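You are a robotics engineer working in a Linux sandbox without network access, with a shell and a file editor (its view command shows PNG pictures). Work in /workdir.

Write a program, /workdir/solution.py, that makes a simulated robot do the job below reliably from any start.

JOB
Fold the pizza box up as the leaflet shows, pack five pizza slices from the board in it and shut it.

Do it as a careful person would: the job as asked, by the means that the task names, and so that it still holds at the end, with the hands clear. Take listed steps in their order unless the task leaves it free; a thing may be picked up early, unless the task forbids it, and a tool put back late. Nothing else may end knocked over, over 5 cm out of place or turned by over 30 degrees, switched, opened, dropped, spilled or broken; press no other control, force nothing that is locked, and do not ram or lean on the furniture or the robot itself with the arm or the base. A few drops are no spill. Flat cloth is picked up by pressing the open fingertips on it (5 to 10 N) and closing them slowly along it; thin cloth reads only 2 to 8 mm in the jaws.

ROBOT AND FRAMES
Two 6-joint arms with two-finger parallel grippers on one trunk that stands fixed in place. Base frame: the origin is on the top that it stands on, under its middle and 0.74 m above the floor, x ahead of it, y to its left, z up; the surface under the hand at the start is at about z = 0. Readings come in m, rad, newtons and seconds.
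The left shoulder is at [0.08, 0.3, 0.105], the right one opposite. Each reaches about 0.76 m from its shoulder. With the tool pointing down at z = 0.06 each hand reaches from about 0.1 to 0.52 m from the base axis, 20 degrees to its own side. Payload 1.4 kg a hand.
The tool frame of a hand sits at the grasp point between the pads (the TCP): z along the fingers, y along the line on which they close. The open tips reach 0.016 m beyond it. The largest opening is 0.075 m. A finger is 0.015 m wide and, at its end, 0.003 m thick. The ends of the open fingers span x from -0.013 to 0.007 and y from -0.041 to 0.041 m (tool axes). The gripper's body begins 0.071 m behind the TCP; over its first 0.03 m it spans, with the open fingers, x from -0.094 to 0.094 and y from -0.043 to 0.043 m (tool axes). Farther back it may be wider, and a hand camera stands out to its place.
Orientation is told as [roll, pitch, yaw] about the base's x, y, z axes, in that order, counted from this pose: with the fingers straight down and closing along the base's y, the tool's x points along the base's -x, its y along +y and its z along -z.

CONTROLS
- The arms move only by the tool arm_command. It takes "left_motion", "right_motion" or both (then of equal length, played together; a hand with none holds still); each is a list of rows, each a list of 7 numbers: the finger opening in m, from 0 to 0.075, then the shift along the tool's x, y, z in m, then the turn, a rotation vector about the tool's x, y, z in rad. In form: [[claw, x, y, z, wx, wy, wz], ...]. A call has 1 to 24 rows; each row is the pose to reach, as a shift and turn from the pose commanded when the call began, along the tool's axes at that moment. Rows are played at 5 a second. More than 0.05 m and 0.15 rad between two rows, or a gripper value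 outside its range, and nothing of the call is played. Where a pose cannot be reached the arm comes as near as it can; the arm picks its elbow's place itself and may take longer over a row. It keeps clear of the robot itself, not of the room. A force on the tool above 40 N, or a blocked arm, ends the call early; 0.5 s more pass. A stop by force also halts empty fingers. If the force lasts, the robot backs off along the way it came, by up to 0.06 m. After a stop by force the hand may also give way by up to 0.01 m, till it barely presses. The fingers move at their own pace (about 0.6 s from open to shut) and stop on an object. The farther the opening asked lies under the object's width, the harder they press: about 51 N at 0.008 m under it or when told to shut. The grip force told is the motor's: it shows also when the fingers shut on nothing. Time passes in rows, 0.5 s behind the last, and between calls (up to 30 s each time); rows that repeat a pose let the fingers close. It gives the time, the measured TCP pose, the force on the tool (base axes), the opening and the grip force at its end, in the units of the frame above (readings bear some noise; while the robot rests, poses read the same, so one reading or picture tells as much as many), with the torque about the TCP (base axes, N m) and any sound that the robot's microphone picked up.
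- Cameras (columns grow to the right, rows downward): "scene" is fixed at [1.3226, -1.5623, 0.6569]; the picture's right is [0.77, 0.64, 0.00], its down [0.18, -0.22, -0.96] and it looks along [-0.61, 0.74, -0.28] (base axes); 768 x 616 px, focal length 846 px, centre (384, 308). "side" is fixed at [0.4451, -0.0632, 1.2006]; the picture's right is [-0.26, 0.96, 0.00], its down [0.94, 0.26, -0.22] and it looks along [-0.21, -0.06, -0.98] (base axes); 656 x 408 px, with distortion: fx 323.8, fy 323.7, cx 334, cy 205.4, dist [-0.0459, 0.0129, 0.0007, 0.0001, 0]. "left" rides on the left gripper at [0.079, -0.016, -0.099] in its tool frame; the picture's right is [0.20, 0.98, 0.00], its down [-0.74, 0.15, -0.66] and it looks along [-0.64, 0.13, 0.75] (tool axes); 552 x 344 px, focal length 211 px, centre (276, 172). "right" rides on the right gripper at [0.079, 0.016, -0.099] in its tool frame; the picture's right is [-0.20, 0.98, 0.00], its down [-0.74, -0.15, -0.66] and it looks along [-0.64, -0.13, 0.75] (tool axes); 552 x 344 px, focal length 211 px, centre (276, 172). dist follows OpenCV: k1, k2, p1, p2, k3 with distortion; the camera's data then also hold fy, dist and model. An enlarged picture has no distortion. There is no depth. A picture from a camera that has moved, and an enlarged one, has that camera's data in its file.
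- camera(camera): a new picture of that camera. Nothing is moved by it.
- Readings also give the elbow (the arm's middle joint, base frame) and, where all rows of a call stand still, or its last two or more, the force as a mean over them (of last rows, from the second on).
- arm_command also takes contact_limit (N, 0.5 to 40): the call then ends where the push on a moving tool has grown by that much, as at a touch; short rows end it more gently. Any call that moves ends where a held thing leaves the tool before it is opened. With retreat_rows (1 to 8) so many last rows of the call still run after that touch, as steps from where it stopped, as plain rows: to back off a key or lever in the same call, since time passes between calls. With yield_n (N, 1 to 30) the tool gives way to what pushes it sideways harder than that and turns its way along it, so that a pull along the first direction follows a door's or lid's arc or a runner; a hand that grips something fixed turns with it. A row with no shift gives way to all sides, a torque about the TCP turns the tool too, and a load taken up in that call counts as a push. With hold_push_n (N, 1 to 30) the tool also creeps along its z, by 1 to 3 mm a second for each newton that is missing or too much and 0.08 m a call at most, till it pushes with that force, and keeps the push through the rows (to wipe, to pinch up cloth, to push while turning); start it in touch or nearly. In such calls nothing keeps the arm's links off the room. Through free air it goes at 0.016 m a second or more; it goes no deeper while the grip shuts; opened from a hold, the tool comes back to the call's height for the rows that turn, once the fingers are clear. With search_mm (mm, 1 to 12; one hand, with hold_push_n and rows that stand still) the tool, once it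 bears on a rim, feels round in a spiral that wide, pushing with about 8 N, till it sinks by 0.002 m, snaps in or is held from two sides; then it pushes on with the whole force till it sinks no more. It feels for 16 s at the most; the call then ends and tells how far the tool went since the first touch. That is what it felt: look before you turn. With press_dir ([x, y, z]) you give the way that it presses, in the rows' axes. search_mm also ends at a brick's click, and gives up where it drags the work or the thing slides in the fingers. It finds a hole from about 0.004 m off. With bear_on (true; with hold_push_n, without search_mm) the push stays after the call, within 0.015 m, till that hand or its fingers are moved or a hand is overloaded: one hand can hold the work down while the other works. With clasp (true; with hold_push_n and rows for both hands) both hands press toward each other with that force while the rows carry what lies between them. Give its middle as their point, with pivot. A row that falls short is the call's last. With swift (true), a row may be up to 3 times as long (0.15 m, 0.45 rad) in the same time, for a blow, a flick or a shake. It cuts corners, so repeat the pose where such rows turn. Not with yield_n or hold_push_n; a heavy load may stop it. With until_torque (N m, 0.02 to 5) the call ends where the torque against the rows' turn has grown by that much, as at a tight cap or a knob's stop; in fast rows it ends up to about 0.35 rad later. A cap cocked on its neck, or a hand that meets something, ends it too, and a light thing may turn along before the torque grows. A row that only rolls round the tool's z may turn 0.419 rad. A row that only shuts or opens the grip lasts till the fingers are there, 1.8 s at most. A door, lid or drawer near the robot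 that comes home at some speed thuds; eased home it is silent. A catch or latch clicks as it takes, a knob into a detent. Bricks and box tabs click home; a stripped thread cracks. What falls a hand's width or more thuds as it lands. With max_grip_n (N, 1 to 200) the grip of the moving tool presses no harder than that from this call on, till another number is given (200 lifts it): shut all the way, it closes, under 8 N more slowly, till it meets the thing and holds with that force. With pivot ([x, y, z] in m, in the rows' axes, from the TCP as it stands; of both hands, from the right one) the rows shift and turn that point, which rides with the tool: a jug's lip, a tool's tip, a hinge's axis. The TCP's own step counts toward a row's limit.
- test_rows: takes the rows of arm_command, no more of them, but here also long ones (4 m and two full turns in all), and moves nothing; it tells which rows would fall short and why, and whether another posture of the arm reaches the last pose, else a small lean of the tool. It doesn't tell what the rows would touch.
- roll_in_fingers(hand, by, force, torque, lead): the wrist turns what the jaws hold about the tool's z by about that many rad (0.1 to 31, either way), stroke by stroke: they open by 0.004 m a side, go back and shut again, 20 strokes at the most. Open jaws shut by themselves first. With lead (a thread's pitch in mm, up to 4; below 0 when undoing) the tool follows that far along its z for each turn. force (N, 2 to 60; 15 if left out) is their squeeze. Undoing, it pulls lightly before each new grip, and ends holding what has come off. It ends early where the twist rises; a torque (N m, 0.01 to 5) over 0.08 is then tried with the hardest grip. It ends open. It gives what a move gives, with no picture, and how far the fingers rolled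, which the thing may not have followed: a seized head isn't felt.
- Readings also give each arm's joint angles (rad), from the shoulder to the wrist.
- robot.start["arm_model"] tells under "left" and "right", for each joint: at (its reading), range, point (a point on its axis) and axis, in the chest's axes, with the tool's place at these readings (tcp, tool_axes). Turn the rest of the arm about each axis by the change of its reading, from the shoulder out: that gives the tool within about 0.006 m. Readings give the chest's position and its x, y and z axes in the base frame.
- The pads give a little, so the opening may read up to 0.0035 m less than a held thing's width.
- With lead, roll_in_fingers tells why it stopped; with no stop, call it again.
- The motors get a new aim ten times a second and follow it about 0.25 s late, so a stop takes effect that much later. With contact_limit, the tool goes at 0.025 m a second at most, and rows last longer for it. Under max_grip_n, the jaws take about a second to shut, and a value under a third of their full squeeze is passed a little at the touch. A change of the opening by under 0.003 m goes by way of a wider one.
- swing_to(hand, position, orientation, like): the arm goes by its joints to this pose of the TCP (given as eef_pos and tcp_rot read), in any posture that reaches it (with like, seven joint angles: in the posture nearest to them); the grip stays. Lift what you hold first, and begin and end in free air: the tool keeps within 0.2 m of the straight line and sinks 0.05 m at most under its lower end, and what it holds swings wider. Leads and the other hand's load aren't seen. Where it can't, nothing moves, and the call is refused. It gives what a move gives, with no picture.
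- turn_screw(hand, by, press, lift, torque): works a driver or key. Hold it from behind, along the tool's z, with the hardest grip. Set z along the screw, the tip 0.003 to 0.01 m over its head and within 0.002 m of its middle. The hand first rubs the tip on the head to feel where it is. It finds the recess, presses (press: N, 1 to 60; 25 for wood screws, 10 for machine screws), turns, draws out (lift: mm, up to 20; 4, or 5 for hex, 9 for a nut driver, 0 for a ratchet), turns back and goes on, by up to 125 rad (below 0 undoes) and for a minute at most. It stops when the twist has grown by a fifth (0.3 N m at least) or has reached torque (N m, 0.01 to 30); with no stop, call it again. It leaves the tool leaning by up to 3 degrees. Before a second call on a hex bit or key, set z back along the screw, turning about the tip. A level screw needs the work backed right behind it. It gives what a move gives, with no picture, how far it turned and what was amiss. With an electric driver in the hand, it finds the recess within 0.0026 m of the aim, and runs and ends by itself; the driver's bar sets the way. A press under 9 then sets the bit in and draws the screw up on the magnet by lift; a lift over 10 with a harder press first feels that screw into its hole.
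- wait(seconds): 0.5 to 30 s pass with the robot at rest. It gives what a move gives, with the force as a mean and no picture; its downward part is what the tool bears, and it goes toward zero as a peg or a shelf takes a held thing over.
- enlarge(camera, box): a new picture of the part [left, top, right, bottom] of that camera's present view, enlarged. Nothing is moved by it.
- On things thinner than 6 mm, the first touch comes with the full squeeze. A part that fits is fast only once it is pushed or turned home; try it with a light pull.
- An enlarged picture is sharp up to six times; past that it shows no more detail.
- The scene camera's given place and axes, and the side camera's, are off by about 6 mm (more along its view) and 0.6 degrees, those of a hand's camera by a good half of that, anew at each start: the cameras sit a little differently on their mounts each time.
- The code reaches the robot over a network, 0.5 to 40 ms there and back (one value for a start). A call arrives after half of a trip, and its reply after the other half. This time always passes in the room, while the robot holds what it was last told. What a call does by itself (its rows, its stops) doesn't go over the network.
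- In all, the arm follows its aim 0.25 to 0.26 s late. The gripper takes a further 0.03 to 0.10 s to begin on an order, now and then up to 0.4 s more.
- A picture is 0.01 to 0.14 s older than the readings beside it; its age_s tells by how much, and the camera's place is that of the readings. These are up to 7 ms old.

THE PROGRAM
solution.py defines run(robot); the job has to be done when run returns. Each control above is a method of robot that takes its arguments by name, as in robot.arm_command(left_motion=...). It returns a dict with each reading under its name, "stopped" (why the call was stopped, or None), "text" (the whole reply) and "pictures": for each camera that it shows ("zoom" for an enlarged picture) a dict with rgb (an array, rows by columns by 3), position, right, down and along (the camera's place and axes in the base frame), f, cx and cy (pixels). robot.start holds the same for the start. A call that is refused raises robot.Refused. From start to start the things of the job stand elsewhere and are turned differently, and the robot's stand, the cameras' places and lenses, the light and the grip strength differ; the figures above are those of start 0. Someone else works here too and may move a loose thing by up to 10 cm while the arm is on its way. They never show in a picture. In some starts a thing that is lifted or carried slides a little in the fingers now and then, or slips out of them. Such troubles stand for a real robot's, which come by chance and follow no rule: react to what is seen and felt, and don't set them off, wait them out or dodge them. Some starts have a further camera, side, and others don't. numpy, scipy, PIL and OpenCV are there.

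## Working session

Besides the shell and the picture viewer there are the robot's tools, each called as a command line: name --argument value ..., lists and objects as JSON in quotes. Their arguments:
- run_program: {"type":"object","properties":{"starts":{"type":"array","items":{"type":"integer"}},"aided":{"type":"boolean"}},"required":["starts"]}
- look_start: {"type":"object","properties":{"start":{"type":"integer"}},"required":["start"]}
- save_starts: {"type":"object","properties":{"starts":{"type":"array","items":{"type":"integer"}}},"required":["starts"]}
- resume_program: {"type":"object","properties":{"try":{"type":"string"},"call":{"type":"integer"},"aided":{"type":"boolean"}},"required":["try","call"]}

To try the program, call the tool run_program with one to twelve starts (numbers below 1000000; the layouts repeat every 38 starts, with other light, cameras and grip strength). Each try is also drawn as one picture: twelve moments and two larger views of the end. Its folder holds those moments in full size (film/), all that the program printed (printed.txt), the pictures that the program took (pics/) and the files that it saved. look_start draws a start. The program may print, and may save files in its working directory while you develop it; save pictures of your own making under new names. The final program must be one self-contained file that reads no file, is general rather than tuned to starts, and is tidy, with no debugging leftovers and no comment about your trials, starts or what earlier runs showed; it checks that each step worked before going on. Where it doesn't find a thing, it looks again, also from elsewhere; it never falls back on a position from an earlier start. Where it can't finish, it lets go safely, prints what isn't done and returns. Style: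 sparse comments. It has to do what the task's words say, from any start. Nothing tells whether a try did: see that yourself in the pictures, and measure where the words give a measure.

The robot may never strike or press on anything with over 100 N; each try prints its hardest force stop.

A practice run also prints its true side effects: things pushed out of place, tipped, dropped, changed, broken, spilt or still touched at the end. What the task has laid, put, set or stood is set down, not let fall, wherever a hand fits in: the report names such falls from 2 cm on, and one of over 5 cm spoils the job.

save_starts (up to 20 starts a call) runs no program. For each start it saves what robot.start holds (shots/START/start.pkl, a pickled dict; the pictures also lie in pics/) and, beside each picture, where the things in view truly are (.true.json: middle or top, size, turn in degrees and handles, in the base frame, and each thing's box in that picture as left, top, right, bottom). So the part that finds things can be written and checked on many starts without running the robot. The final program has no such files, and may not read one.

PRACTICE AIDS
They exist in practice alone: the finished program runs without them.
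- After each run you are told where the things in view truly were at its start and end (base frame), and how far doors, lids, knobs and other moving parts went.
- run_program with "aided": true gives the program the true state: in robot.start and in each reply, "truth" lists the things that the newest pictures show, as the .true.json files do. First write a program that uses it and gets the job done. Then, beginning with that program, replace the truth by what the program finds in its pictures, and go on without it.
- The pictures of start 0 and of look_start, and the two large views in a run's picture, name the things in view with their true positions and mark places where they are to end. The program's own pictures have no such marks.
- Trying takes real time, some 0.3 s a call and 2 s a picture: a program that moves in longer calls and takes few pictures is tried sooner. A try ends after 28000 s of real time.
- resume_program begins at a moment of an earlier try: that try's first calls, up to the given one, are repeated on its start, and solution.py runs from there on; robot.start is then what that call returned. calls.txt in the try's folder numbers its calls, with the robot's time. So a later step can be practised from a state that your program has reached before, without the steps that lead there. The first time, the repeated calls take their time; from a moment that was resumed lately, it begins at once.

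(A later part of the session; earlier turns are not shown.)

```bash
cd /workdir; ls; wc -l src/*.py; cat build.sh
```

```text
__pycache__
base.py
brief.py
build.sh
f0.txt
f1.txt
f10.txt
f11.txt
f12.txt
f13.txt
f14.txt
f15.txt
f17.txt
f18.txt
f3.txt
f4.txt
f5.txt
f6.txt
f8.txt
f9.txt
fail0.pkl
fail10.pkl
fail13.pkl
fail18.pkl
fail3.pkl
fail4.pkl
fail8.pkl
fail9.pkl
fake.py
fk.sh
fs.sh
last.sh
mont.py
old
pics
rec.py
runs
shots
solution.py
src
start0
t_arms.py
t_calls.py
t_err.py
t_fit0.py
t_fit1.py
t_fs.py
t_fs2.py
t_fs3.py
t_grip.py
t_k.py
t_kin.py
t_lid.py
t_lock.py
t_map.py
t_map2.py
t_meet.py
t_path.py
t_pinch.py
t_plate.py
t_pry.py
t_rect.py
t_stop.py
t_tab.py
t_tab2.py
t_tab3.py
t_top.py
tables.pkl
    31 src/body.py
    82 src/card.py
    10 src/dbg.py
   272 src/dev.py
    19 src/e17.py
    25 src/e18.py
    11 src/e19.py
    30 src/e20.py
    63 src/e21.py
    85 src/geom.py
    89 src/jobs.py
    96 src/kin.py
   316 src/ops.py
    52 src/packer.py
   397 src/plan.py
   156 src/rig.py
    47 src/sight.py
    35 src/site.py
   105 src/space.py
   324 src/world.py
  2245 total
#!/bin/bash
cd /workdir; : > solution.py; for f in geom kin card body world space rig ops site plan jobs sight packer "$@"; do cat src/$f.py >> solution.py; done; python3 -m py_compile solution.py
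```

```bash
cd /workdir; cat src/ops.py
```

```text
# The ways to work the card, all in the box's frame. Angles are in degrees here.
WIDTH = {'side': 0.0492, 'wing': 0.0411, 'flap': 0.0413, 'inner': 0.0537}
PLACES = {'side': (0, -0.04, 0.04), 'wing': (-0.215, -0.235, -0.195), 'flap': (0, -0.04, 0.04, -0.08, 0.08),
          'inner': (0, -0.035, 0.035, -0.07, 0.07)}


def kind(name):
    return name.rstrip('+-')


def sign(name):
    return -1 if name[-1] == '-' else 1


def frames_at(angles):
    return panel_frames({name: rad(a) for name, a in angles.items()})


def span(a, b, step):
    return np.linspace(a, b, 2 + int(abs(b - a) / step))


def toward(angle):
    return vec(math.cos(rad(angle)), 0, math.sin(rad(angle)))


def behind(edge, spot, normal):
    """Where a fingertip has to be to bear on a panel at the spot, or with its pad on the panel's edge."""
    return spot - max(0, (spot - edge) @ normal) * normal


class Move:
    """Steps played in one go, which leave these angles. With feel, a touch-down; with alone, the other hand lets go first.
    The move `again` follows up to three times, till the readings pass the test."""

    def __init__(self, *steps, feel=None, alone=False, leaves=None, till=None, again=None, **options):
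        self.steps, self.feel, self.alone, self.leaves, self.options = steps, feel, alone, leaves or {}, options
        self.till, self.again = till, again


class Way:
    """One way to do a job: its moves, what speaks against it, the spots that need the table under them, and the card's sweep."""

    def __init__(self, *moves, cost=0.0, ground=(), sweep=(), hands=HANDS, pitch=None):
        self.hands, self.pitch = hands, pitch
        self.moves, self.cost, self.ground, self.sweep = moves, cost, np.reshape(ground, (-1, 3)), np.reshape(sweep, (-1, 4))
        self.steps = [s for m in moves for s in m.steps]
        self.Ts = np.array([s.T for s in self.steps])
        self.spans = np.array([s.span for s in self.steps])
        self.held = sum(len(m.steps) for m in itertools.takewhile(lambda m: not m.alone, moves))


class Crease:
    """A place on a crease that lies on the table, with one fingertip inside of it and one outside."""

    def __init__(self, name, s, flip):
        panel = PANELS['rim' if name == 'inner' else name]
        self.along, self.out = panel['axis'], np.cross(Z, panel['axis'])
        self.point = panel['point'] * (1, 1, 0) + s * np.abs(self.along)
        self.width, self.flip = WIDTH[kind(name)], flip

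    def step(self, inside, roll, width, jaw=None, press=0, lift=0.0, push=0):
        anchor = self.point - inside * self.out + (THICK + lift) * Z
        R = turn(self.along, rad(roll)) @ axes(-Z, self.flip * self.out)
        return Step(tip_pose(anchor, R, -self.flip * width / 2), width if jaw is None else jaw, -press * Z - push * self.out, anchor, width)

    def across(self, inside, roll, bite):
        s = min(0.99, (inside * math.sin(rad(roll)) + bite) / self.width)
        return inside * math.cos(rad(roll)) + self.width * math.sqrt(1 - s * s)


def lever(name, s, flip, rest, dip, top=48):
    """One fingertip pins the card inside the crease; the other squeezes the panel's edge and rolls it up."""
    c = Crease(name, s, flip)
    bite = c.width * math.sin(rad(max(0, rest)))
    inside = min(0.028, 0.07 - c.width * math.cos(rad(rest)))
    first = np.interp(rest, (3, 12), (-dip, -0.5))
    press, grip = (OPT.get('press', 25), OPT.get('grip', 16)) if rest < 12 else (22, 13)

    def rolled(roll):
        r = max(0, roll)
        return c.step(inside, roll, c.across(inside, roll, bite), 0, press * (1 - r / 150), 0.003 * math.sin(rad(r)), 6 - r / 10)

    last = c.across(inside, top, bite)
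    return Way(Move(c.step(inside, first, OPEN, lift=0.02 + bite)),
               Move(c.step(inside, first, OPEN), feel=(0, -flip * OPEN / 2, TIP)),
               Move(c.step(inside, first, OPEN, press=press)),
               Move(rolled(first), rest=2, max_grip_n=grip),
               Move(*map(rolled, np.r_[np.arange(first, 9, OPT.get('rate', 3))[1:], np.linspace(9, top, OPT.get('late', 7))]), rest=1),
               Move(c.step(inside, top, last, OPEN, 3), c.step(inside, top - 10, OPEN, lift=0.004), c.step(inside, 15, OPEN, lift=0.01),
                    c.step(0.01, 0, OPEN, lift=0.06)),
               cost=abs(dip - 3.3) / 4, ground=[c.point - inside * c.out, c.point + c.width * c.out])


def press_over(name, s, flip, rest, top, roll):
    """One fingertip pins the card; the other presses a raised panel nearly flat, so that it springs back to upright."""
    c = Crease(name, s, flip)
    inside = min(c.width - 0.006, 0.067 - c.width * math.cos(rad(rest)))
    most = min(top, roll + deg(math.acos((OPT.get('spare', 0.0) - inside * math.cos(rad(roll))) / c.width)))
    bite = c.width * math.sin(rad(rest))
    first, last = c.across(inside, roll, bite), inside * math.sin(rad(most)) / math.sin(rad(most - roll)) + 0.001

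    def at(r, width, press):
        return c.step(inside, r, width, press=press, lift=0.003 * math.sin(rad(r)))

    return Way(Move(c.step(inside, 0, OPEN, lift=0.02 + bite)),
               Move(c.step(inside, 0, OPEN), feel=(0, -flip * OPEN / 2, TIP)),
               Move(at(0, c.across(inside, 0, bite), 12), *[at(r, c.across(inside, r, bite), 18 - r / 8) for r in span(0, roll, 7)[1:]],
                    *[at(roll, w, 12) for w in span(first, last, 0.005)[1:]], max_grip_n=OPT.get('crush', 25), rest=8),
               Move(*[at(roll * (1 - k), last + k * (0.066 - last), 6) for k in np.linspace(0, 1, 10)[1:]],
                    c.step(inside - 0.008, 0, OPEN, lift=0.005), c.step(inside - 0.008, 0, OPEN, lift=c.width + 0.012),
                    leaves={name: sprung(most - 14)}),
               cost=(top - most) / 20 + roll / 100, ground=[c.point - inside * c.out])


def sprung(angle):
    """Where a crease comes to rest after it was bent this far."""
    return 0.59 * (angle - 15)


FINGER_EDGE = np.vstack([np.linspace((x0, 0, 0), (x1, 0, -0.048), 25) for x0, x1 in ((0.0065, 0.007), (-0.004, -0.052))])


def tuck(name, flip, pitch, side, now, top):
    """The inner finger sweeps an ear round. Then the jaws squeeze it against its side wall, so that it springs back to square."""
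    end, out = np.sign(PANELS[name]['point'][0]), sign(name)
    R = turn(Y, rad(pitch)) @ axes(-Z, flip * out * Y)
    edge = FINGER_EDGE @ R.T
    lead = (-end * edge[edge[:, 2] < 0.019, 0]).max()
    arm, wall, first = 0.03, 0.1265 + 0.042 * math.cos(rad(side)), min(now, 75) - 25

    def at(ahead, inner, outer, lift=0.0, push=0.0):
        tip = vec(end * (0.0758 + ahead + lead), out * inner, 0.028 + lift)
        return Step(tip_pose(tip, R, -flip * (outer - inner) / 2), outer - inner, -out * push * Y)

    def sweep(e, lift=0.0, hinge=None):
        radius = np.interp(e, (0, 60, 115), (0.044 - 0.6 * lead, 0.042, arm))
        hinge = hinge or np.interp(e, (first, first + 35, 115), (wall + 0.008, 0.131, 0.128))
        c, s = math.cos(rad(e)), math.sin(rad(e))
        inner = hinge - radius * s
        outer = max(inner + 0.02, np.interp(e, (95, 125), (wall + 0.013, 0.134)))
        return at(radius * c + 0.0015 * s, inner, outer, lift, np.interp(e, (5, 25, 50, 75), (0, 2, 2, 0)) * (now < 20))

    jaw = THICK + arm * math.tan(rad(180 - top))
    squeeze = [at(-arm, 0.106 + k * (0.022 - jaw), 0.132 - 0.004 * k) for k in np.linspace(0, 1, 4)]
    return Way(Move(sweep(first, 0.036)),
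               Move(sweep(first), *map(sweep, span(first, 125, 11)[1:]), squeeze[0], pace=0.015, rest=1, max_grip_n=OPT.get('nip', 15)),
               Move(*squeeze[1:], rest=7, leaves={name: top}),
               Move(at(-arm, 0.104, wall + 0.01), at(-arm, 0.1, wall + 0.014), *map(sweep, (100, 80)), sweep(62, 0, wall + 0.008),
                    sweep(62, 0.036, wall + 0.008), pace=0.018, leaves={name: sprung(top)}),
               cost=abs(pitch) / 50 + 25 * (lead - 0.007))


def wall_spot(front, curl, reach, s):
    """A spot on the outside of the inner wall."""
    bend = min(0.85 * curl, 45 + curl / 4)
    return apply(frames_at({'front': front, 'rim': bend, 'inner': curl - bend})['inner'], (0.1348 + reach, s, 0))


def raise_front(s, flip, front, curl, tilt):
    """The shut fingers scoop the inner wall's edge up. Once the front wall's crease is broken, they slide down and push that wall."""
    R = axes(toward(270 - tilt), flip * toward(-tilt))

    def step(tip, push=0, up=0):
        return Step(tip_pose(tip, R, -flip * 0.003), 0, -push * X + up * Z)

    def face(f):
        return apply(frames_at({'front': f})['front'], (0.116, s, 0))

    edge, top, fresh = wall_spot(front, curl, 0.047, s), OPT.get('top', 66), front < 9
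    start = vec(edge[0] + 0.014, s, 0.006 * math.sin(rad(tilt)))
    under = start - 0.017 * X + 0.001 * Z - edge
    tips = [wall_spot(front + k * (35 + 6 * fresh - front), curl + k * max(0, 35 - curl), 0.047, s) + under for k in np.linspace(0, 1, 9)]
    moves = [Move(step(start + 0.04 * toward(90 - tilt) + 0.02 * Z)),
             Move(step(start), feel=(0, flip * 0.003, TIP)),
             Move(step(start + 0.001 * Z), *[step(tip, OPT.get('scoop', 5), 4 - k / 2) for k, tip in enumerate(tips)], pace=0.01, rest=3 * fresh)]
    if fresh:
        moves += [Move(step(tips[-1] + 0.02 * X), step(tips[-1] + 0.06 * X + 0.01 * Z), pace=0.015, leaves={'front': 19})]
    else:
        moves += [Move(*[step(face(f), 7) for f in span(50, top, 8)], pace=0.012, rest=8),
                  Move(*[step(face(f), (f - 35) / 6) for f in span(top, 35, 12)[1:]], step(face(35) + 0.035 * X),
                       step(face(35) + 0.055 * X + 0.065 * Z), pace=0.02, leaves={'front': 37})]
    return Way(*moves, cost=(30 - tilt) / 30, ground=[vec(0.07, s, 0), start])


def lock_front(s, flip, front, curl, tilt):
    """The leading fingertip pushes the front wall against the held side and rides the inner wall over and down.
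    Then the jaws pinch both walls and work the tabs over the floor till they click."""
    def step(tip, tilt, width, push=0, press=0, jaw=None):
        R = axes(toward(270 - tilt), flip * toward(-tilt))
        return Step(tip_pose(tip, R, -flip * width / 2), width if jaw is None else jaw, -push * X - press * Z, tip, width)

    def spot(f, c):
        root, tip = wall_spot(f, c, 0, s), wall_spot(f, c, np.interp(c, (100, 135), (0.03, OPT.get('reach', 0.04))), s)
        return root + (tip - root) * (min(1, (0.077 - root[2]) / (tip[2] - root[2])) if tip[2] > 0.077 else 1)

    def pushing(f, off=0.0):
        lean = np.interp(f, (60, 88), (tilt, 0))
        tip = behind(wall_spot(f, curl, 0.048, s), spot(f, curl), toward(193 - lean)) + (0.003 + off) * X
        return step(tip, lean, wide, 0 if off else np.interp(f, (front, 90), (1, shove)))

    def folding(c):
        tip, lean = spot(90, c) + np.interp(c, (60, 90), (0.002, 0)) * X, np.interp(c, (110, 150), (0, -OPT.get('lean', 5)))
        width = min(wide, np.interp(c, (80, 100, 130), (0.06, 0.02, 0)) + (vec(0.0805, s, 0.052) - tip) @ toward(-lean))
        return step(tip, lean, width, np.interp(c, (60, 120), (shove, 3)), np.interp(c, (curl, 60, 120, 160), (2, 10, 10, 4)))

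    def pinch(lean=0, press=0):
        return step(home, lean, 0.01, 2, press, 0)

    wide, shove = 0.056, OPT.get('shove', 5)
    front, curl = min(front - 12, 55), min(curl, 55)
    start, home = pushing(front, 0.022), spot(90, 180)
    sweep = [(*wall_spot(90, c, 0.05, v), 0.006) for c in range(0, 180, 15) for v in (-0.12, -0.1, 0.1, 0.12)]
    rock = Move(*[pinch(a) for a in (-15, -15, 5, 5, -15, -15, 5, 5, 0)], rest=1)
    down = [folding(c) for c in span(100, 135, 6)[1:]]
    return Way(Move(Step(shifted(start.T, 0.04 * Z), wide)),
               Move(start, rest=1),
               Move(*map(pushing, span(front, 90, 6)), pace=0.008, rest=2, max_grip_n=200),
               Move(*map(folding, span(curl + 5, 75, 6)), pace=0.005, rest=1),
               Move(*map(folding, (80, 84, 88, 92, 92, 80, 80, 88, 96, 96, 84, 84, 92, 96, 100)), pace=0.005, rest=2),
               Move(*down, rest=1, again=Move(*map(folding, (120, 105, 90, 76, 76, 76, 84, 92, 92, 80, 80, 88, 96, 100, 100)), *down, rest=1),
                    till=lambda reply, hand: reply[hand + '_force'][2] < 18),
               Move(*map(folding, span(135, 160, 7)[1:]), rest=1),
               Move(pinch(-OPT.get('lean', 5)), rest=5),
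               Move(*rock.steps, rest=1, again=Move(pinch(press=12), pinch(press=12), *rock.steps, rest=1),
                    till=lambda reply, hand: reply['clicks'] >= 2),
               Move(pinch(), *[step(home - 0.012 * X + z * Z, 0, 0.034) for z in (0, 0, 0, 0.06)]),
               cost=(20 - tilt) / 30 + abs(s) * 5, ground=[vec(0.07, s, 0)], sweep=sweep)


# Where each slice is lowered across the box, and where it then shoves its neighbours to make room for the last one.
BERTHS = [(0.075,), (0.018, 0.0455), (-0.075,), (-0.018, 0.0035, -0.0455), (0.002,)]
PITCHES = (0, 15, -15, 28, -28)


def slice_grip(pitch, flip):
    return tip_pose(vec(0, 0, 0.009), axes(-Z, flip * X) @ turn(Y, rad(pitch)))


def lay_slice(berth, pitch, flip, hands):
    def at(v, lift, jaw=0.0, width=0.038):
        return Step(pose((-0.003, v, THICK + lift), turn(Z, math.pi / 2)) @ slice_grip(pitch, flip), jaw, span=max(jaw, width))

    path, last = BERTHS[berth], berth == len(BERTHS) - 1
    loose = 0.047 if last else 0.051
    return Way(Move(at(path[0], 0.07)),
               Move(at(path[0], 0.028), rest=1),
               Move(*[at(path[0] + d, 0.013) for d in (0, 0.008, 0.008, -0.008, -0.008, 0) * last],
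                    *[at(v, 0.002) for v in path for _ in range(2)], at(path[-1], 0), pace=0.008, rest=1),
               Move(*[at(path[-1], 0, loose)] * 3, at(path[-1], 0.03, loose), at(path[-1], 0.07, loose), pace=0.015),
               cost=abs(pitch) / 40, ground=[vec(0, path[0], 0)], hands=hands, pitch=pitch)


def lid_angles(total):
    back = min(0.88 * total, 87)
    return {'back': back, 'lid': total - back}


@functools.cache
def lid_sweep(top):
    points = []
    for total in span(0, top, 10):
        frames = frames_at({**lid_angles(total), 'flap': 75, 'wing+': 85, 'wing-': 85})
        points += [apply(frames[n], np.insert(MARK_XY[MARK_PANEL == NAMES.index(n)][::4], 2, 0, 1)) for n in ('lid', 'flap', 'wing+', 'wing-')]
    return np.insert(np.vstack(points), 3, 0.008, 1)


def raise_lid(wing, flip, first, top, pitches):
    """Pinches a wing lightly, so that it can turn in the fingers, and raises the back wall and the lid by it."""
    def at(total, jaw=0, back=0.0):
        pin = apply(frames_at({**lid_angles(total), wing: 88})[wing], (-0.213, sign(wing) * 0.15, THICK / 2))
        up = toward(90 - np.interp(total, (0, top), pitches))
        return Step(tip_pose(pin + (back - 0.009) * up, axes(-up, flip * Y)), jaw)

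    rest = max(first, 0.5 * (top - 25))
    return Way(Move(at(first, 0.04, 0.04)),
               Move(at(first, 0.04), rest=1),
               Move(at(first), rest=3, max_grip_n=15),
               Move(*map(at, span(first, top, 6)[1:]), rest=10, leaves=lid_angles(top)),
               Move(*map(at, span(top, rest, 8)[1:]), at(rest, 0.036), at(rest, 0.036), at(rest, 0.036, 0.05), leaves=lid_angles(rest)),
               cost=(85 - top) / 25 + abs(pitches[0]) / 100, sweep=lid_sweep(top))


def shut_lid(s, flip, first, tilts, lean):
    """The rear finger swings the lid over; the front finger steers the flap in behind the front wall."""
    def lid_spot(total, reach):
        return apply(frames_at(lid_angles(total))['lid'], (-0.1282 - reach, s, 0))

    def step(rear, tilt, width=OPEN, force=(0, 0, 0)):
        R = turn(X, -flip * rad(lean)) @ turn(Y, -rad(tilt)) @ axes(-Z, flip * X)
        return Step(tip_pose(rear, R, -flip * width / 2), width, force, rear)

    def pushing(total, force=2, off=0.0):
        tilt = np.interp(total, (40, 100, 150), (tilts[0], tilts[1], 0))
        rear = behind(lid_spot(total, 0.1495), lid_spot(total, np.interp(total, (60, 95), (0.123, 0.1))), toward(tilt))
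        rear -= np.interp(total, (0, 60), (0.012, 0)) * Z
        return step(rear + max(0, 0.004 - rear[2]) * Z - off * X, tilt, force=force * toward(90 - total))

    def steering(total, front, height):
        rear = lid_spot(total, 0.1)
        d = vec(front, s, height) - rear
        return step(rear, deg(math.atan2(d[2], d[0])), np.linalg.norm(d), (-2, 0, -2))

    near, top = pushing(first, 0, 0.02), lid_spot(181, 0.1)
    return Way(Move(Step(shifted(near.T, -0.05 * near.T[:3, 2]), OPEN)),
               Move(near, rest=1),
               Move(*map(pushing, span(first, 118, 6)), pace=0.02, leaves=lid_angles(118)),
               Move(*map(pushing, span(118, 155, 6)[1:]), pace=0.015, alone=True),
               Move(steering(157, 0.085, 0.07), steering(159, 0.072, 0.066), steering(160, 0.061, 0.066), pace=0.005, rest=2),
               Move(steering(165, 0.061, 0.061), steering(169, 0.064, 0.059), pace=0.004, rest=1),
               Move(step(lid_spot(170, 0.1), 0, force=-3 * Z), step(top, 0, force=-8 * Z), pace=0.004, rest=OPT.get('stay', 25)),
               Move(step(top + 0.012 * Z, 0), pace=0.003, rest=2),
               Move(step(top + 0.05 * Z, 0), leaves=lid_angles(180)),
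               cost=abs(lean) / 40 + abs(s) * 10 + (25 - tilts[0]) / 40, sweep=lid_sweep(118))
```

```bash
cd /workdir; cat src/plan.py
```

```text
CELL = 0.015
PRESSES = [(turn(Y, -rad(lean)) @ turn(X, rad(side)) @ turn(Z, rad(roll)) @ DOWN, math.hypot(lean, side) / 60 + abs(roll) / 500)
           for lean, side in ((0, 0), (12, 0), (24, 0), (34, 0), (0, 25), (0, -25), (20, 25), (20, -25)) for roll in (0, 50, -50, 95, -95)]
AROUND = np.stack(np.meshgrid(*[np.arange(-0.9, 0.9, CELL)] * 2, indexing='ij'), -1)


def lookup(raster, corner, cell, xy):
    i = np.clip(np.round((xy - corner) / cell).astype(int), 0, np.array(raster.shape) - 1)
    return raster[i[..., 0], i[..., 1]]


def stand_map(chain, paths):
    """For each place of an arm's foot in the box's frame: how far it is inside the region whence one of the paths is in reach."""
    feet = AROUND.reshape(-1, 2)
    good = np.zeros(len(feet), bool)
    for Ts in paths:
        left = np.nonzero(~good & (np.linalg.norm(feet - Ts[0, :2, 3], axis=1) < 0.7))[0]
        for T in Ts[np.unique(np.linspace(0, len(Ts) - 1, 12).astype(int))]:
            d = T[:2, 3] - feet[left]
            ahead = np.zeros((len(left), 4, 4))
            c, s = (d / (np.linalg.norm(d, axis=1, keepdims=True) + 1e-9)).T[..., None]
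            ahead[:, 0], ahead[:, 1], ahead[:, 2] = c * T[0] + s * T[1], c * T[1] - s * T[0], T[2]
            ahead[:, :2, 3] = chain.base + np.outer(np.linalg.norm(d, axis=1), (1, 0))
            left = left[chain.joints(ahead)[1] > 0.1]
        good[left] = True
    good = good.reshape(AROUND.shape[:2])
    return (ndimage.distance_transform_edt(good) - 0.5) * CELL


class Job:
    """One step of the work: the ways to do it, the panels that the hand is meant to touch, and how the box is held."""

    def __init__(self, name, rank, angles, after, make, busy=(), hold=None, picks=None):
        self.name, self.rank, self.angles, self.after = name, rank, dict(angles), after
        self.make, self.busy, self.hold, self.picks = make, busy, hold, picks
        self.pinched = hold in ('wall', 'side')
        self.folds = {n: rad(a) for n, a in angles.items()}

    def grips(self):
        return wall_grips(self.angles, (0, 12, -12, 24, -24, 35, -35), self.hold == 'side')

    def ways(self):
        card = Space(card_slabs(np.eye(4), self.folds, [*self.busy, *lying(self.folds)]))
        ways = []
        for way in self.make():
            free = card.clearance(hand_balls(way.Ts, way.spans)).min()
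            way.cost += 100 * max(0, 0.008 - free)
            if free > -0.002:
                ways.append(way)
        return ways


def wall_grips(angles, leans=(0,), sides_only=False):
    """Pinches from above on the walls that stand: pose at rest, pose upright, and cost."""
    out, places = [], (0, 0.012, -0.015, -0.03) if sides_only else PLACES['side']
    folds = {name: rad(a) for name, a in angles.items()}
    for name, places in (('side+', places), ('side-', places), ('front', () if sides_only else (0, -0.07, 0.07))):
        if angles[name] > (85 if name == 'front' else 40):
            along = PANELS[name]['axis']
            across = np.cross(Z, along)
            pinched = ['front', 'rim', 'inner', 'ear+', 'ear-'] if name == 'front' else [name]
            others = Space(card_slabs(np.eye(4), folds, pinched + lying(folds)))
            upright, height = (88, 0.022) if sides_only else (90, 0.027)
            for s, flip, lean in itertools.product(places, (1, -1), leans):
                foot = PANELS[name]['point'] + s * np.abs(along) - 0.003 * across * (name == 'front')
                R = turn(along, rad(upright - 90)) @ turn(across, rad(lean)) @ axes(-Z, flip * across)
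                Ts = np.array([tip_pose(foot + turn(along, rad(a)) @ across * height, R) for a in (angles[name], upright)])
                free = others.clearance(hand_balls(Ts, 0.045)).min()
                if free > 0.005:
                    out.append((*Ts, abs(lean) / 40 + abs(s) + 50 * max(0, 0.012 - free)))
    return out


class Hands(Rig):
    """Chooses hands and postures for the jobs, and keeps the arms clear of things and of each other."""

    def __init__(self, robot):
        super().__init__(robot)
        self.site = None
        self.holding = None
        self.maps = {}
        self.tries = collections.Counter()
        self.dice = np.random.default_rng(0)

    def space(self, hand):
        w, arm = self.world, self.balls(other(hand)) + (0, 0, 0, 0.012)
        return Space([TABLE_SLAB] + card_slabs(w.box(), w.folds()) + self.site.slabs(), np.vstack([POST_BALLS, arm]))

    def route(self, hand, step, load=None):
        jaw = max(step.span, self.width(hand))
        return free_path(self.world.chain[hand], self.space(hand), self.posture(hand), self.posture(hand, step.T), jaw, load)

    def travel(self, hand, step, load=None):
        chain = self.world.chain[hand]
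        if not self.synced[hand]:
            self.swing(hand, self.aim[hand].T)
        route = self.route(hand, step, load)
        if route is None:
            raise Snag('no free path')
        steps = [Step(T, step.jaw) for T in chain.forward(joint_path(route, 0.13))[1:]]
        self.move(hand, *steps, pace=0.045 if load is None else 0.03, rest=1, **({} if load is not None else {'max_grip_n': 200}))

    def sweep(self, hand, way, box):
        """The balls of the arm along this way and the room that it has, if it is in reach and clear of things."""
        q, room = self.world.reach(hand, box @ way.Ts)
        if room.min() > 0.05 and (self.site.support(apply(box, way.ground)) > 0.008).all():
            balls = arm_balls(self.world.chain[hand], q, way.spans)
            if Space(self.site.slabs(), POST_BALLS).clearance(balls).min() > 0.003:
                return balls, room.min()

    def holds(self, hand, job, box):
        """The poses in which this hand could hold the box: approach, hold and cost."""
        if job.pinched:
            return [(box @ rest, box @ up, cost) for rest, up, cost in job.grips]
        out = []
        for spot in job.hold:
            p = apply(box, (*spot, THICK))
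            d = p[:2] - self.world.chain[hand].base
            if self.site.support(p) > 0.015 and np.linalg.norm(d) < 0.62:
                facing = turn(Z, math.atan2(d[1], d[0]))
                for R, cost in PRESSES:
                    T = tip_pose(p, facing @ R)
                    out.append((T, T, cost + 0.3 * (abs(spot[0]) > 0.079)))
        return out

    def find_hold(self, hand, job, box, avoid):
        """The best hold for this hand that keeps out of the other one's way: cost, approach and hold."""
        avoid = Space(balls=avoid)
        if self.holding == hand and not job.pinched and not self.aim[hand].span and self.aim[hand].wrench.any() and box is self.here and avoid.clearance(self.balls(hand)).min() > 0.015:
            spot = apply(inv(box) @ self.aim[hand].T, (0, 0, TIP))[:2]
            if np.linalg.norm(np.array(job.hold) - spot, axis=1).min() < 0.02:
                return -0.5, None, None
        holds = self.holds(hand, job, box)
        if not holds:
            return None
        near, Ts, cost = (np.array(a) for a in zip(*holds))
        q, room = self.world.reach(hand, Ts)
        ok = np.nonzero((room > 0.1) & (self.world.reach(hand, pose(0.045 * Z) @ near)[1] > 0.03))[0]
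        if not len(ok):
            return None
        balls = arm_balls(self.world.chain[hand], q[ok], 0.0)
        free = Space(card_slabs(box, job.folds, lying(job.folds)) + self.site.slabs(), POST_BALLS).clearance(balls)
        free = free[:, FINGERS * job.pinched:].min(1)
        apart = np.minimum(avoid.clearance(balls), avoid.clearance(balls + (0, 0, 0.045, 0)) + 0.004).min(1)
        cost = cost[ok] + 40 * np.maximum(0, 0.02 - free) + 30 * np.maximum(0, 0.035 - apart) + 100 * (np.minimum(free, apart) < 0.005)
        i = np.argmin(cost)
        return (cost[i], near[ok[i]], Ts[ok[i]]) if cost[i] < 50 else None

    def choose(self, jobs, box=None):
        """The best job, hand, way and hold with the box at this place, or None."""
        self.here = self.world.box()
        box = self.here if box is None else box
        options = [(way.cost + 4 * max(0, 0.25 - found[1]) + 0.3 * (hand == self.holding) + self.tries[job.name] * self.dice.uniform(0, 0.8),
                    job, hand, way, found[0])
                   for job in jobs for way in job.ways for hand in way.hands for found in [self.sweep(hand, way, box)] if found]
        best = None
        for cost, job, hand, way, balls in sorted(options, key=lambda o: o[0])[:14]:
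            if best and cost - 0.5 > best[0]:
                break
            busy = np.vstack([balls[:way.held].reshape(-1, 4), carried(box, way.sweep)])
            hold = self.find_hold(other(hand), job, box, busy) if job.hold else (0, None, None)
            if hold and (not best or cost + hold[0] < best[0]):
                best = (cost + hold[0], job, hand, way, balls, hold[1:])
        return best and best[1:]

    def let_go(self):
        if self.holding:
            hand, self.holding = self.holding, None
            T, jaw = self.aim[hand].T, 0.0 if self.aim[hand].wrench.any() else 0.035
            self.move(hand, *[Step(T, jaw)] * 3, Step(shifted(T, 0.045 * Z), jaw))

    def make_room(self, hand, balls):
        """Takes this hand out of the way of the balls, if it is in it."""
        avoid, chain = Space(balls=balls), self.world.chain[hand]
        if avoid.clearance(self.balls(hand)).min() > 0.03:
            return
        outward = 1 if hand == 'left' else -1
        Ts = np.array([pose(np.r_[chain.base, 0.135] + r * turn(Z, a)[:, 0], turn(Z, a) @ DOWN)
                       for a in outward * np.radians([-40, -20, 0, 20, 40, 60]) for r in (0.2, 0.28, 0.35)])
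        q = chain.joints(Ts)[0]
        parked = arm_balls(chain, q, 0.03)
        free = np.minimum(avoid.clearance(parked), self.space(hand).clearance(parked) + 0.02).min(1)
        for best in np.argsort(0.005 * np.abs(q - self.posture(hand)).sum(1) - np.minimum(free, 0.06))[:5]:
            if self.route(hand, Step(Ts[best], self.aim[hand].jaw)):
                return self.travel(hand, Step(Ts[best], self.aim[hand].jaw))

    def take_hold(self, hand, near, T, pinch):
        jaw = 0.045 if pinch else 0.0
        above = Step(shifted(near, 0.04 * Z), jaw)
        self.make_room(other(hand), arm_balls(self.world.chain[hand], self.world.reach(hand, [above.T, T])[0], jaw))
        self.travel(hand, above)
        self.holding = hand
        if pinch:
            self.move(hand, Step(near, jaw), Step(T, 0), rest=5, max_grip_n=40)
            if self.width(hand) < 0.0008:
                raise Snag('no wall in the fingers')
        else:
            self.feel(hand, Step(T, 0), (0, 0, TIP), THICK, 11)

    def picks(self, piece):
        """For each hand and pitch of the tool, the best way to pick this slice: cost, slice and tool pose."""
        others = Space([TABLE_SLAB] + [slab for slab in self.site.slabs() if slab[0] is not piece], POST_BALLS)
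        middle, out = vec(0, 0, 0.012), {}
        options = [(abs(tilt) / 10 + abs(yaw) / 15, pitch, piece @ about(middle, Y, rad(tilt)) @ about(middle, Z, rad(yaw)) @ slice_grip(pitch, flip))
                   for tilt in (0, 12, -12) for yaw in (0, 12, -12, 20, -20) for pitch in PITCHES for flip in (1, -1)]
        Ts = np.array([T for _, _, T in options])
        for hand in HANDS:
            q, room = self.world.reach(hand, Ts)
            room = np.minimum(room, self.world.reach(hand, pose(0.05 * Z) @ Ts)[1] + 0.03)
            for i in np.nonzero(room > 0.06)[0]:
                cost, pitch, T = options[i]
                cost += 4 * max(0, 0.25 - room[i])
                if cost < out.get((hand, pitch), [9])[0] and others.clearance(arm_balls(self.world.chain[hand], q[i], 0.064)).min() > 0.002:
                    out[hand, pitch] = (cost, piece, T)
        best = min([cost for cost, _, _ in out.values()], default=0)
        return {key: pick for key, pick in out.items() if pick[0] < best + 1.5}

    def fetch(self, hand, piece, T, pitch):
        """Picks the slice up. Gives its shape in the tool's frame, as balls."""
        above = shifted(T, 0.05 * Z)
        self.make_room(other(hand), arm_balls(self.world.chain[hand], self.world.reach(hand, [above, T])[0], OPEN))
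        self.travel(hand, Step(above, 0.066))
        T = self.check_slice(hand, piece) @ inv(piece) @ T
        above = shifted(T, 0.05 * Z)
        self.move(hand, Step(shifted(T, 0.02 * Z), 0.066), Step(T, 0.066), pace=0.012, rest=1)
        self.move(hand, Step(T, 0), rest=3, max_grip_n=OPT.get('bite', 6.5))
        if not 0.028 < self.width(hand) < 0.049:
            raise Snag('no slice in the fingers')
        self.carrying = hand
        self.site.slices = [other_piece for other_piece in self.site.slices if other_piece is not piece]
        self.move(hand, Step(above, 0, span=0.042), pace=0.015)
        centres = apply(inv(slice_grip(pitch, 1)), [(x, y, 0.01) for x in (-0.011, 0.011) for y in np.linspace(-0.043, 0.043, 5)])
        return np.insert(centres, 3, 0.012, 1)

    def perform(self, job, hand, way, balls, hold):
        if not job.hold or hold[0] is not None:
            self.let_go()
            if job.hold:
                self.take_hold(other(hand), *hold, job.pinched)
            else:
                self.make_room(other(hand), balls)
        load = self.fetch(hand, *job.picks[hand, way.pitch][1:], way.pitch) if job.picks else None
        self.travel(hand, way.steps[0].placed(self.world.box()), load)
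        box = self.check_box(hand)
        for move in way.moves[1:]:
            if move is way.moves[-1]:
                self.carrying = None
            if move.alone:
                self.let_go()
                self.make_room(other(hand), np.vstack([balls.reshape(-1, 4), carried(box, lid_sweep(180))]))
            self.play(hand, move, box)
            for name, angle in move.leaves.items():
                self.world.assume(self.world.index(name), rad(angle), 0.1)

    def play(self, hand, move, box):
        steps = [s.placed(box) for s in move.steps]
        if move.feel is None:
            self.move(hand, *steps, **move.options)
            for _ in range(3):
                if move.till and not move.till(self.now, hand):
                    self.play(hand, move.again, box)
        else:
            height = apply(steps[0].T, move.feel)[2]
            box[2, 3] += self.feel(hand, steps[0], move.feel, THICK if height > 0.0025 else 0.0)

    def margins(self, key, paths, places):
        """For each hand, how far the box could be off from each place (x, y, heading) with one of the paths in reach."""
        if key not in self.maps:
            self.maps[key] = stand_map(self.world.chain['left'], paths())
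        return np.array([lookup(self.maps[key], AROUND[0, 0], CELL, seen_from(places, self.world.chain[h].base)) for h in HANDS])

    def job_margin(self, job, places):
        work = np.full((2, len(places)), -1.0)
        for pitch, hands in {way.pitch: way.hands for way in job.ways}.items():
            rows = [HANDS.index(hand) for hand in hands]
            margins = self.margins((job.name, pitch), lambda: [way.Ts for way in job.ways if way.pitch == pitch], places)
            work[rows] = np.maximum(work, margins)[rows]
        if job.pinched:
            grips = lambda: [T[None] for _, T, cost in job.grips if cost < 0.7]
            work = np.minimum(work, self.margins(job.hold, grips, places)[::-1])
        elif job.hold:
            d = np.array([np.linalg.norm(seen_from(places, self.world.chain[h].base)[:, None] - job.hold, axis=2) for h in HANDS])
            work = np.minimum(work, np.minimum(0.55 - d, d - 0.17).max(2)[::-1])
        ground = job.ways[0].ground[:, :2] if job.ways else []
        return np.min([work.max(0)] + [self.site.support(spread(places, p)) for p in ground], 0)

    def footing(self, places, folds):
        """How clear of other things and of the table's edge the box is at each place."""
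        points = np.vstack([apply(T, np.insert(MARK_XY[MARK_PANEL == i][::4], 2, 0, 1)) for i, T in enumerate(panel_frames(folds).values())])
        free = self.site.support(places[:, :2]) - 0.07
        for p in points[np.argsort(-np.linalg.norm(points[:, :2], axis=1))]:
            rows = np.nonzero(free > -0.03)[0]
            free[rows] = np.minimum(free[rows], self.site.room(spread(places[rows], p[:2]), p[2]))
        return free

    def relocate(self, jobs, ready):
        """Drags the box by one of its walls to where the most of the coming jobs can be done."""
        w = self.world
        x, y, heading = w.x[:3]
        grid = np.stack(np.meshgrid(x + 0.02 * np.arange(-int((x - 0.08) / 0.02), (0.6 - x) / 0.02),
                                    y + 0.02 * np.arange(-int((y + 0.6) / 0.02), (0.6 - y) / 0.02),
                                    heading + np.radians(np.arange(0, 360, 10)), indexing='ij'), -1)
        places = grid.reshape(-1, 3)
        origin = np.argmin(np.abs(places - w.x[:3]).sum(1))
        free = self.footing(places, w.folds())
        least = min(0.012, free[origin] - 0.004)
        nodes = np.nonzero(free >= least)[0]
        places, free, origin = places[nodes], free[nodes], np.searchsorted(nodes, origin)
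        grips = [g for g in wall_grips(ready[0].angles) if g[2] < 0.03]
        if not grips:
            raise Snag('no wall to drag the box by')
        usable = np.vstack([self.margins(up.round(2).tobytes(), lambda: [np.array([up, shifted(up, 0.045 * Z)])], places)
                            for _, up, _ in grips]) > 0
        effort, before = csgraph.dijkstra(drag_graph(grid.shape[:3], nodes, free, usable), directed=False, indices=origin, return_predecessors=True)
        margin = np.array([self.job_margin(job, places) for job in jobs])
        score, chain = np.zeros(len(places)), np.ones(len(places), bool)
        for rank in sorted({job.rank for job in jobs}):
            group = margin[[job.rank == rank for job in jobs]]
            score += chain * ((group > 0.012) * (1 + 10 * np.minimum(group, 0.045))).sum(0)
            chain &= (group > 0.012).all(0)
        first = margin[[job in ready for job in jobs]].max(0)
        score += 30 * np.minimum(first, 0.03) + 25 * np.minimum(free, 0.04) - effort[:len(places)] / 25
        score[first <= 0] = -np.inf
        score[origin] = -np.inf
        for _ in range(30):
            goal = np.argmax(score)
            if score[goal] == -np.inf:
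                break
            if self.choose(ready, flat_pose(*places[goal])):
                route = [goal]
                while route[-1] != origin:
                    route.append(before[route[-1]])
                layer, index = np.divmod(route[::-1], len(places))
                end = 1 + np.argmax(layer[1:] != layer[1])
                grip, hand = divmod(layer[1] - 1, 2)
                return self.drag(HANDS[hand], grips[grip], places[index[1:end]], least)
            score[np.linalg.norm((places - places[goal]) * (1, 1, 0.15), axis=1) < 0.03] = -np.inf
        raise Snag('no place for the box')

    def drag(self, hand, grip, places, least):
        near, up, _ = grip
        places = np.column_stack([places[:, :2], np.unwrap(places[:, 2])])

        def line(a, b):
            return np.linspace(a, b, 2 + int(np.linalg.norm((b - a) * (1, 1, 0.2)) / 0.02))

        route, i = [], 0
        while i < len(places) - 1:
            for j in range(len(places) - 1, i, -1):
                part = line(places[i], places[j])
                reach = self.world.reach(hand, [flat_pose(*p) @ up for p in part])[1]
                if reach.min() > 0.08 and self.footing(part, self.world.folds()).min() >= least:
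                    break
            route, i = route + [flat_pose(*p) for p in part[1:]], j
        self.let_go()
        Ts = [box @ up for box in route]
        self.make_room(other(hand), arm_balls(self.world.chain[hand], self.world.reach(hand, Ts)[0], 0.0))
        box = self.world.box()
        self.take_hold(hand, box @ near, box @ up, True)
        self.move(hand, *[Step(T, 0) for T in Ts], pace=0.02, twist=0.1, rest=1)
        self.world.put_box(route[-1])
        self.let_go()
        return hand


def seen_from(places, point):
    d = (complex(*point) - (places[:, 0] + 1j * places[:, 1])) * np.exp(-1j * places[:, 2])
    return np.column_stack([d.real, d.imag])


def spread(places, point):
    d = complex(*point) * np.exp(1j * places[:, 2])
    return places[:, :2] + np.column_stack([d.real, d.imag])


def drag_graph(shape, nodes, free, usable):
    """Layer 0 holds the places with the box let go; each further layer the places with one grip on it."""
    n = len(nodes)
    number = np.full(shape, -1)
    number.ravel()[nodes] = np.arange(n)
    number = np.pad(np.pad(number, ((1, 1), (1, 1), (0, 0)), constant_values=-1), ((0, 0), (0, 0), (1, 1)), 'wrap')
    at = np.array(np.unravel_index(nodes, shape)) + 1
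    toll = 1 + 60 * np.maximum(0, 0.025 - free)
    edges = []
    for layer, ok in enumerate(usable, 1):
        a = np.nonzero(ok)[0]
        edges.append((a, layer * n + a, np.full(len(a), 6.0)))
        for step in list(itertools.product((-1, 0, 1), repeat=3))[:13]:
            b = number[tuple(at[:, a] + np.array(step)[:, None])]
            both = (b >= 0) & ok[b]
            edges.append((layer * n + a[both], layer * n + b[both], 0.25 * np.linalg.norm(step) * (toll[a[both]] + toll[b[both]])))
    a, b, cost = (np.concatenate(e) for e in zip(*edges))
    return sparse.csr_matrix((cost, (a, b)), shape=(n * (len(usable) + 1),) * 2)
```

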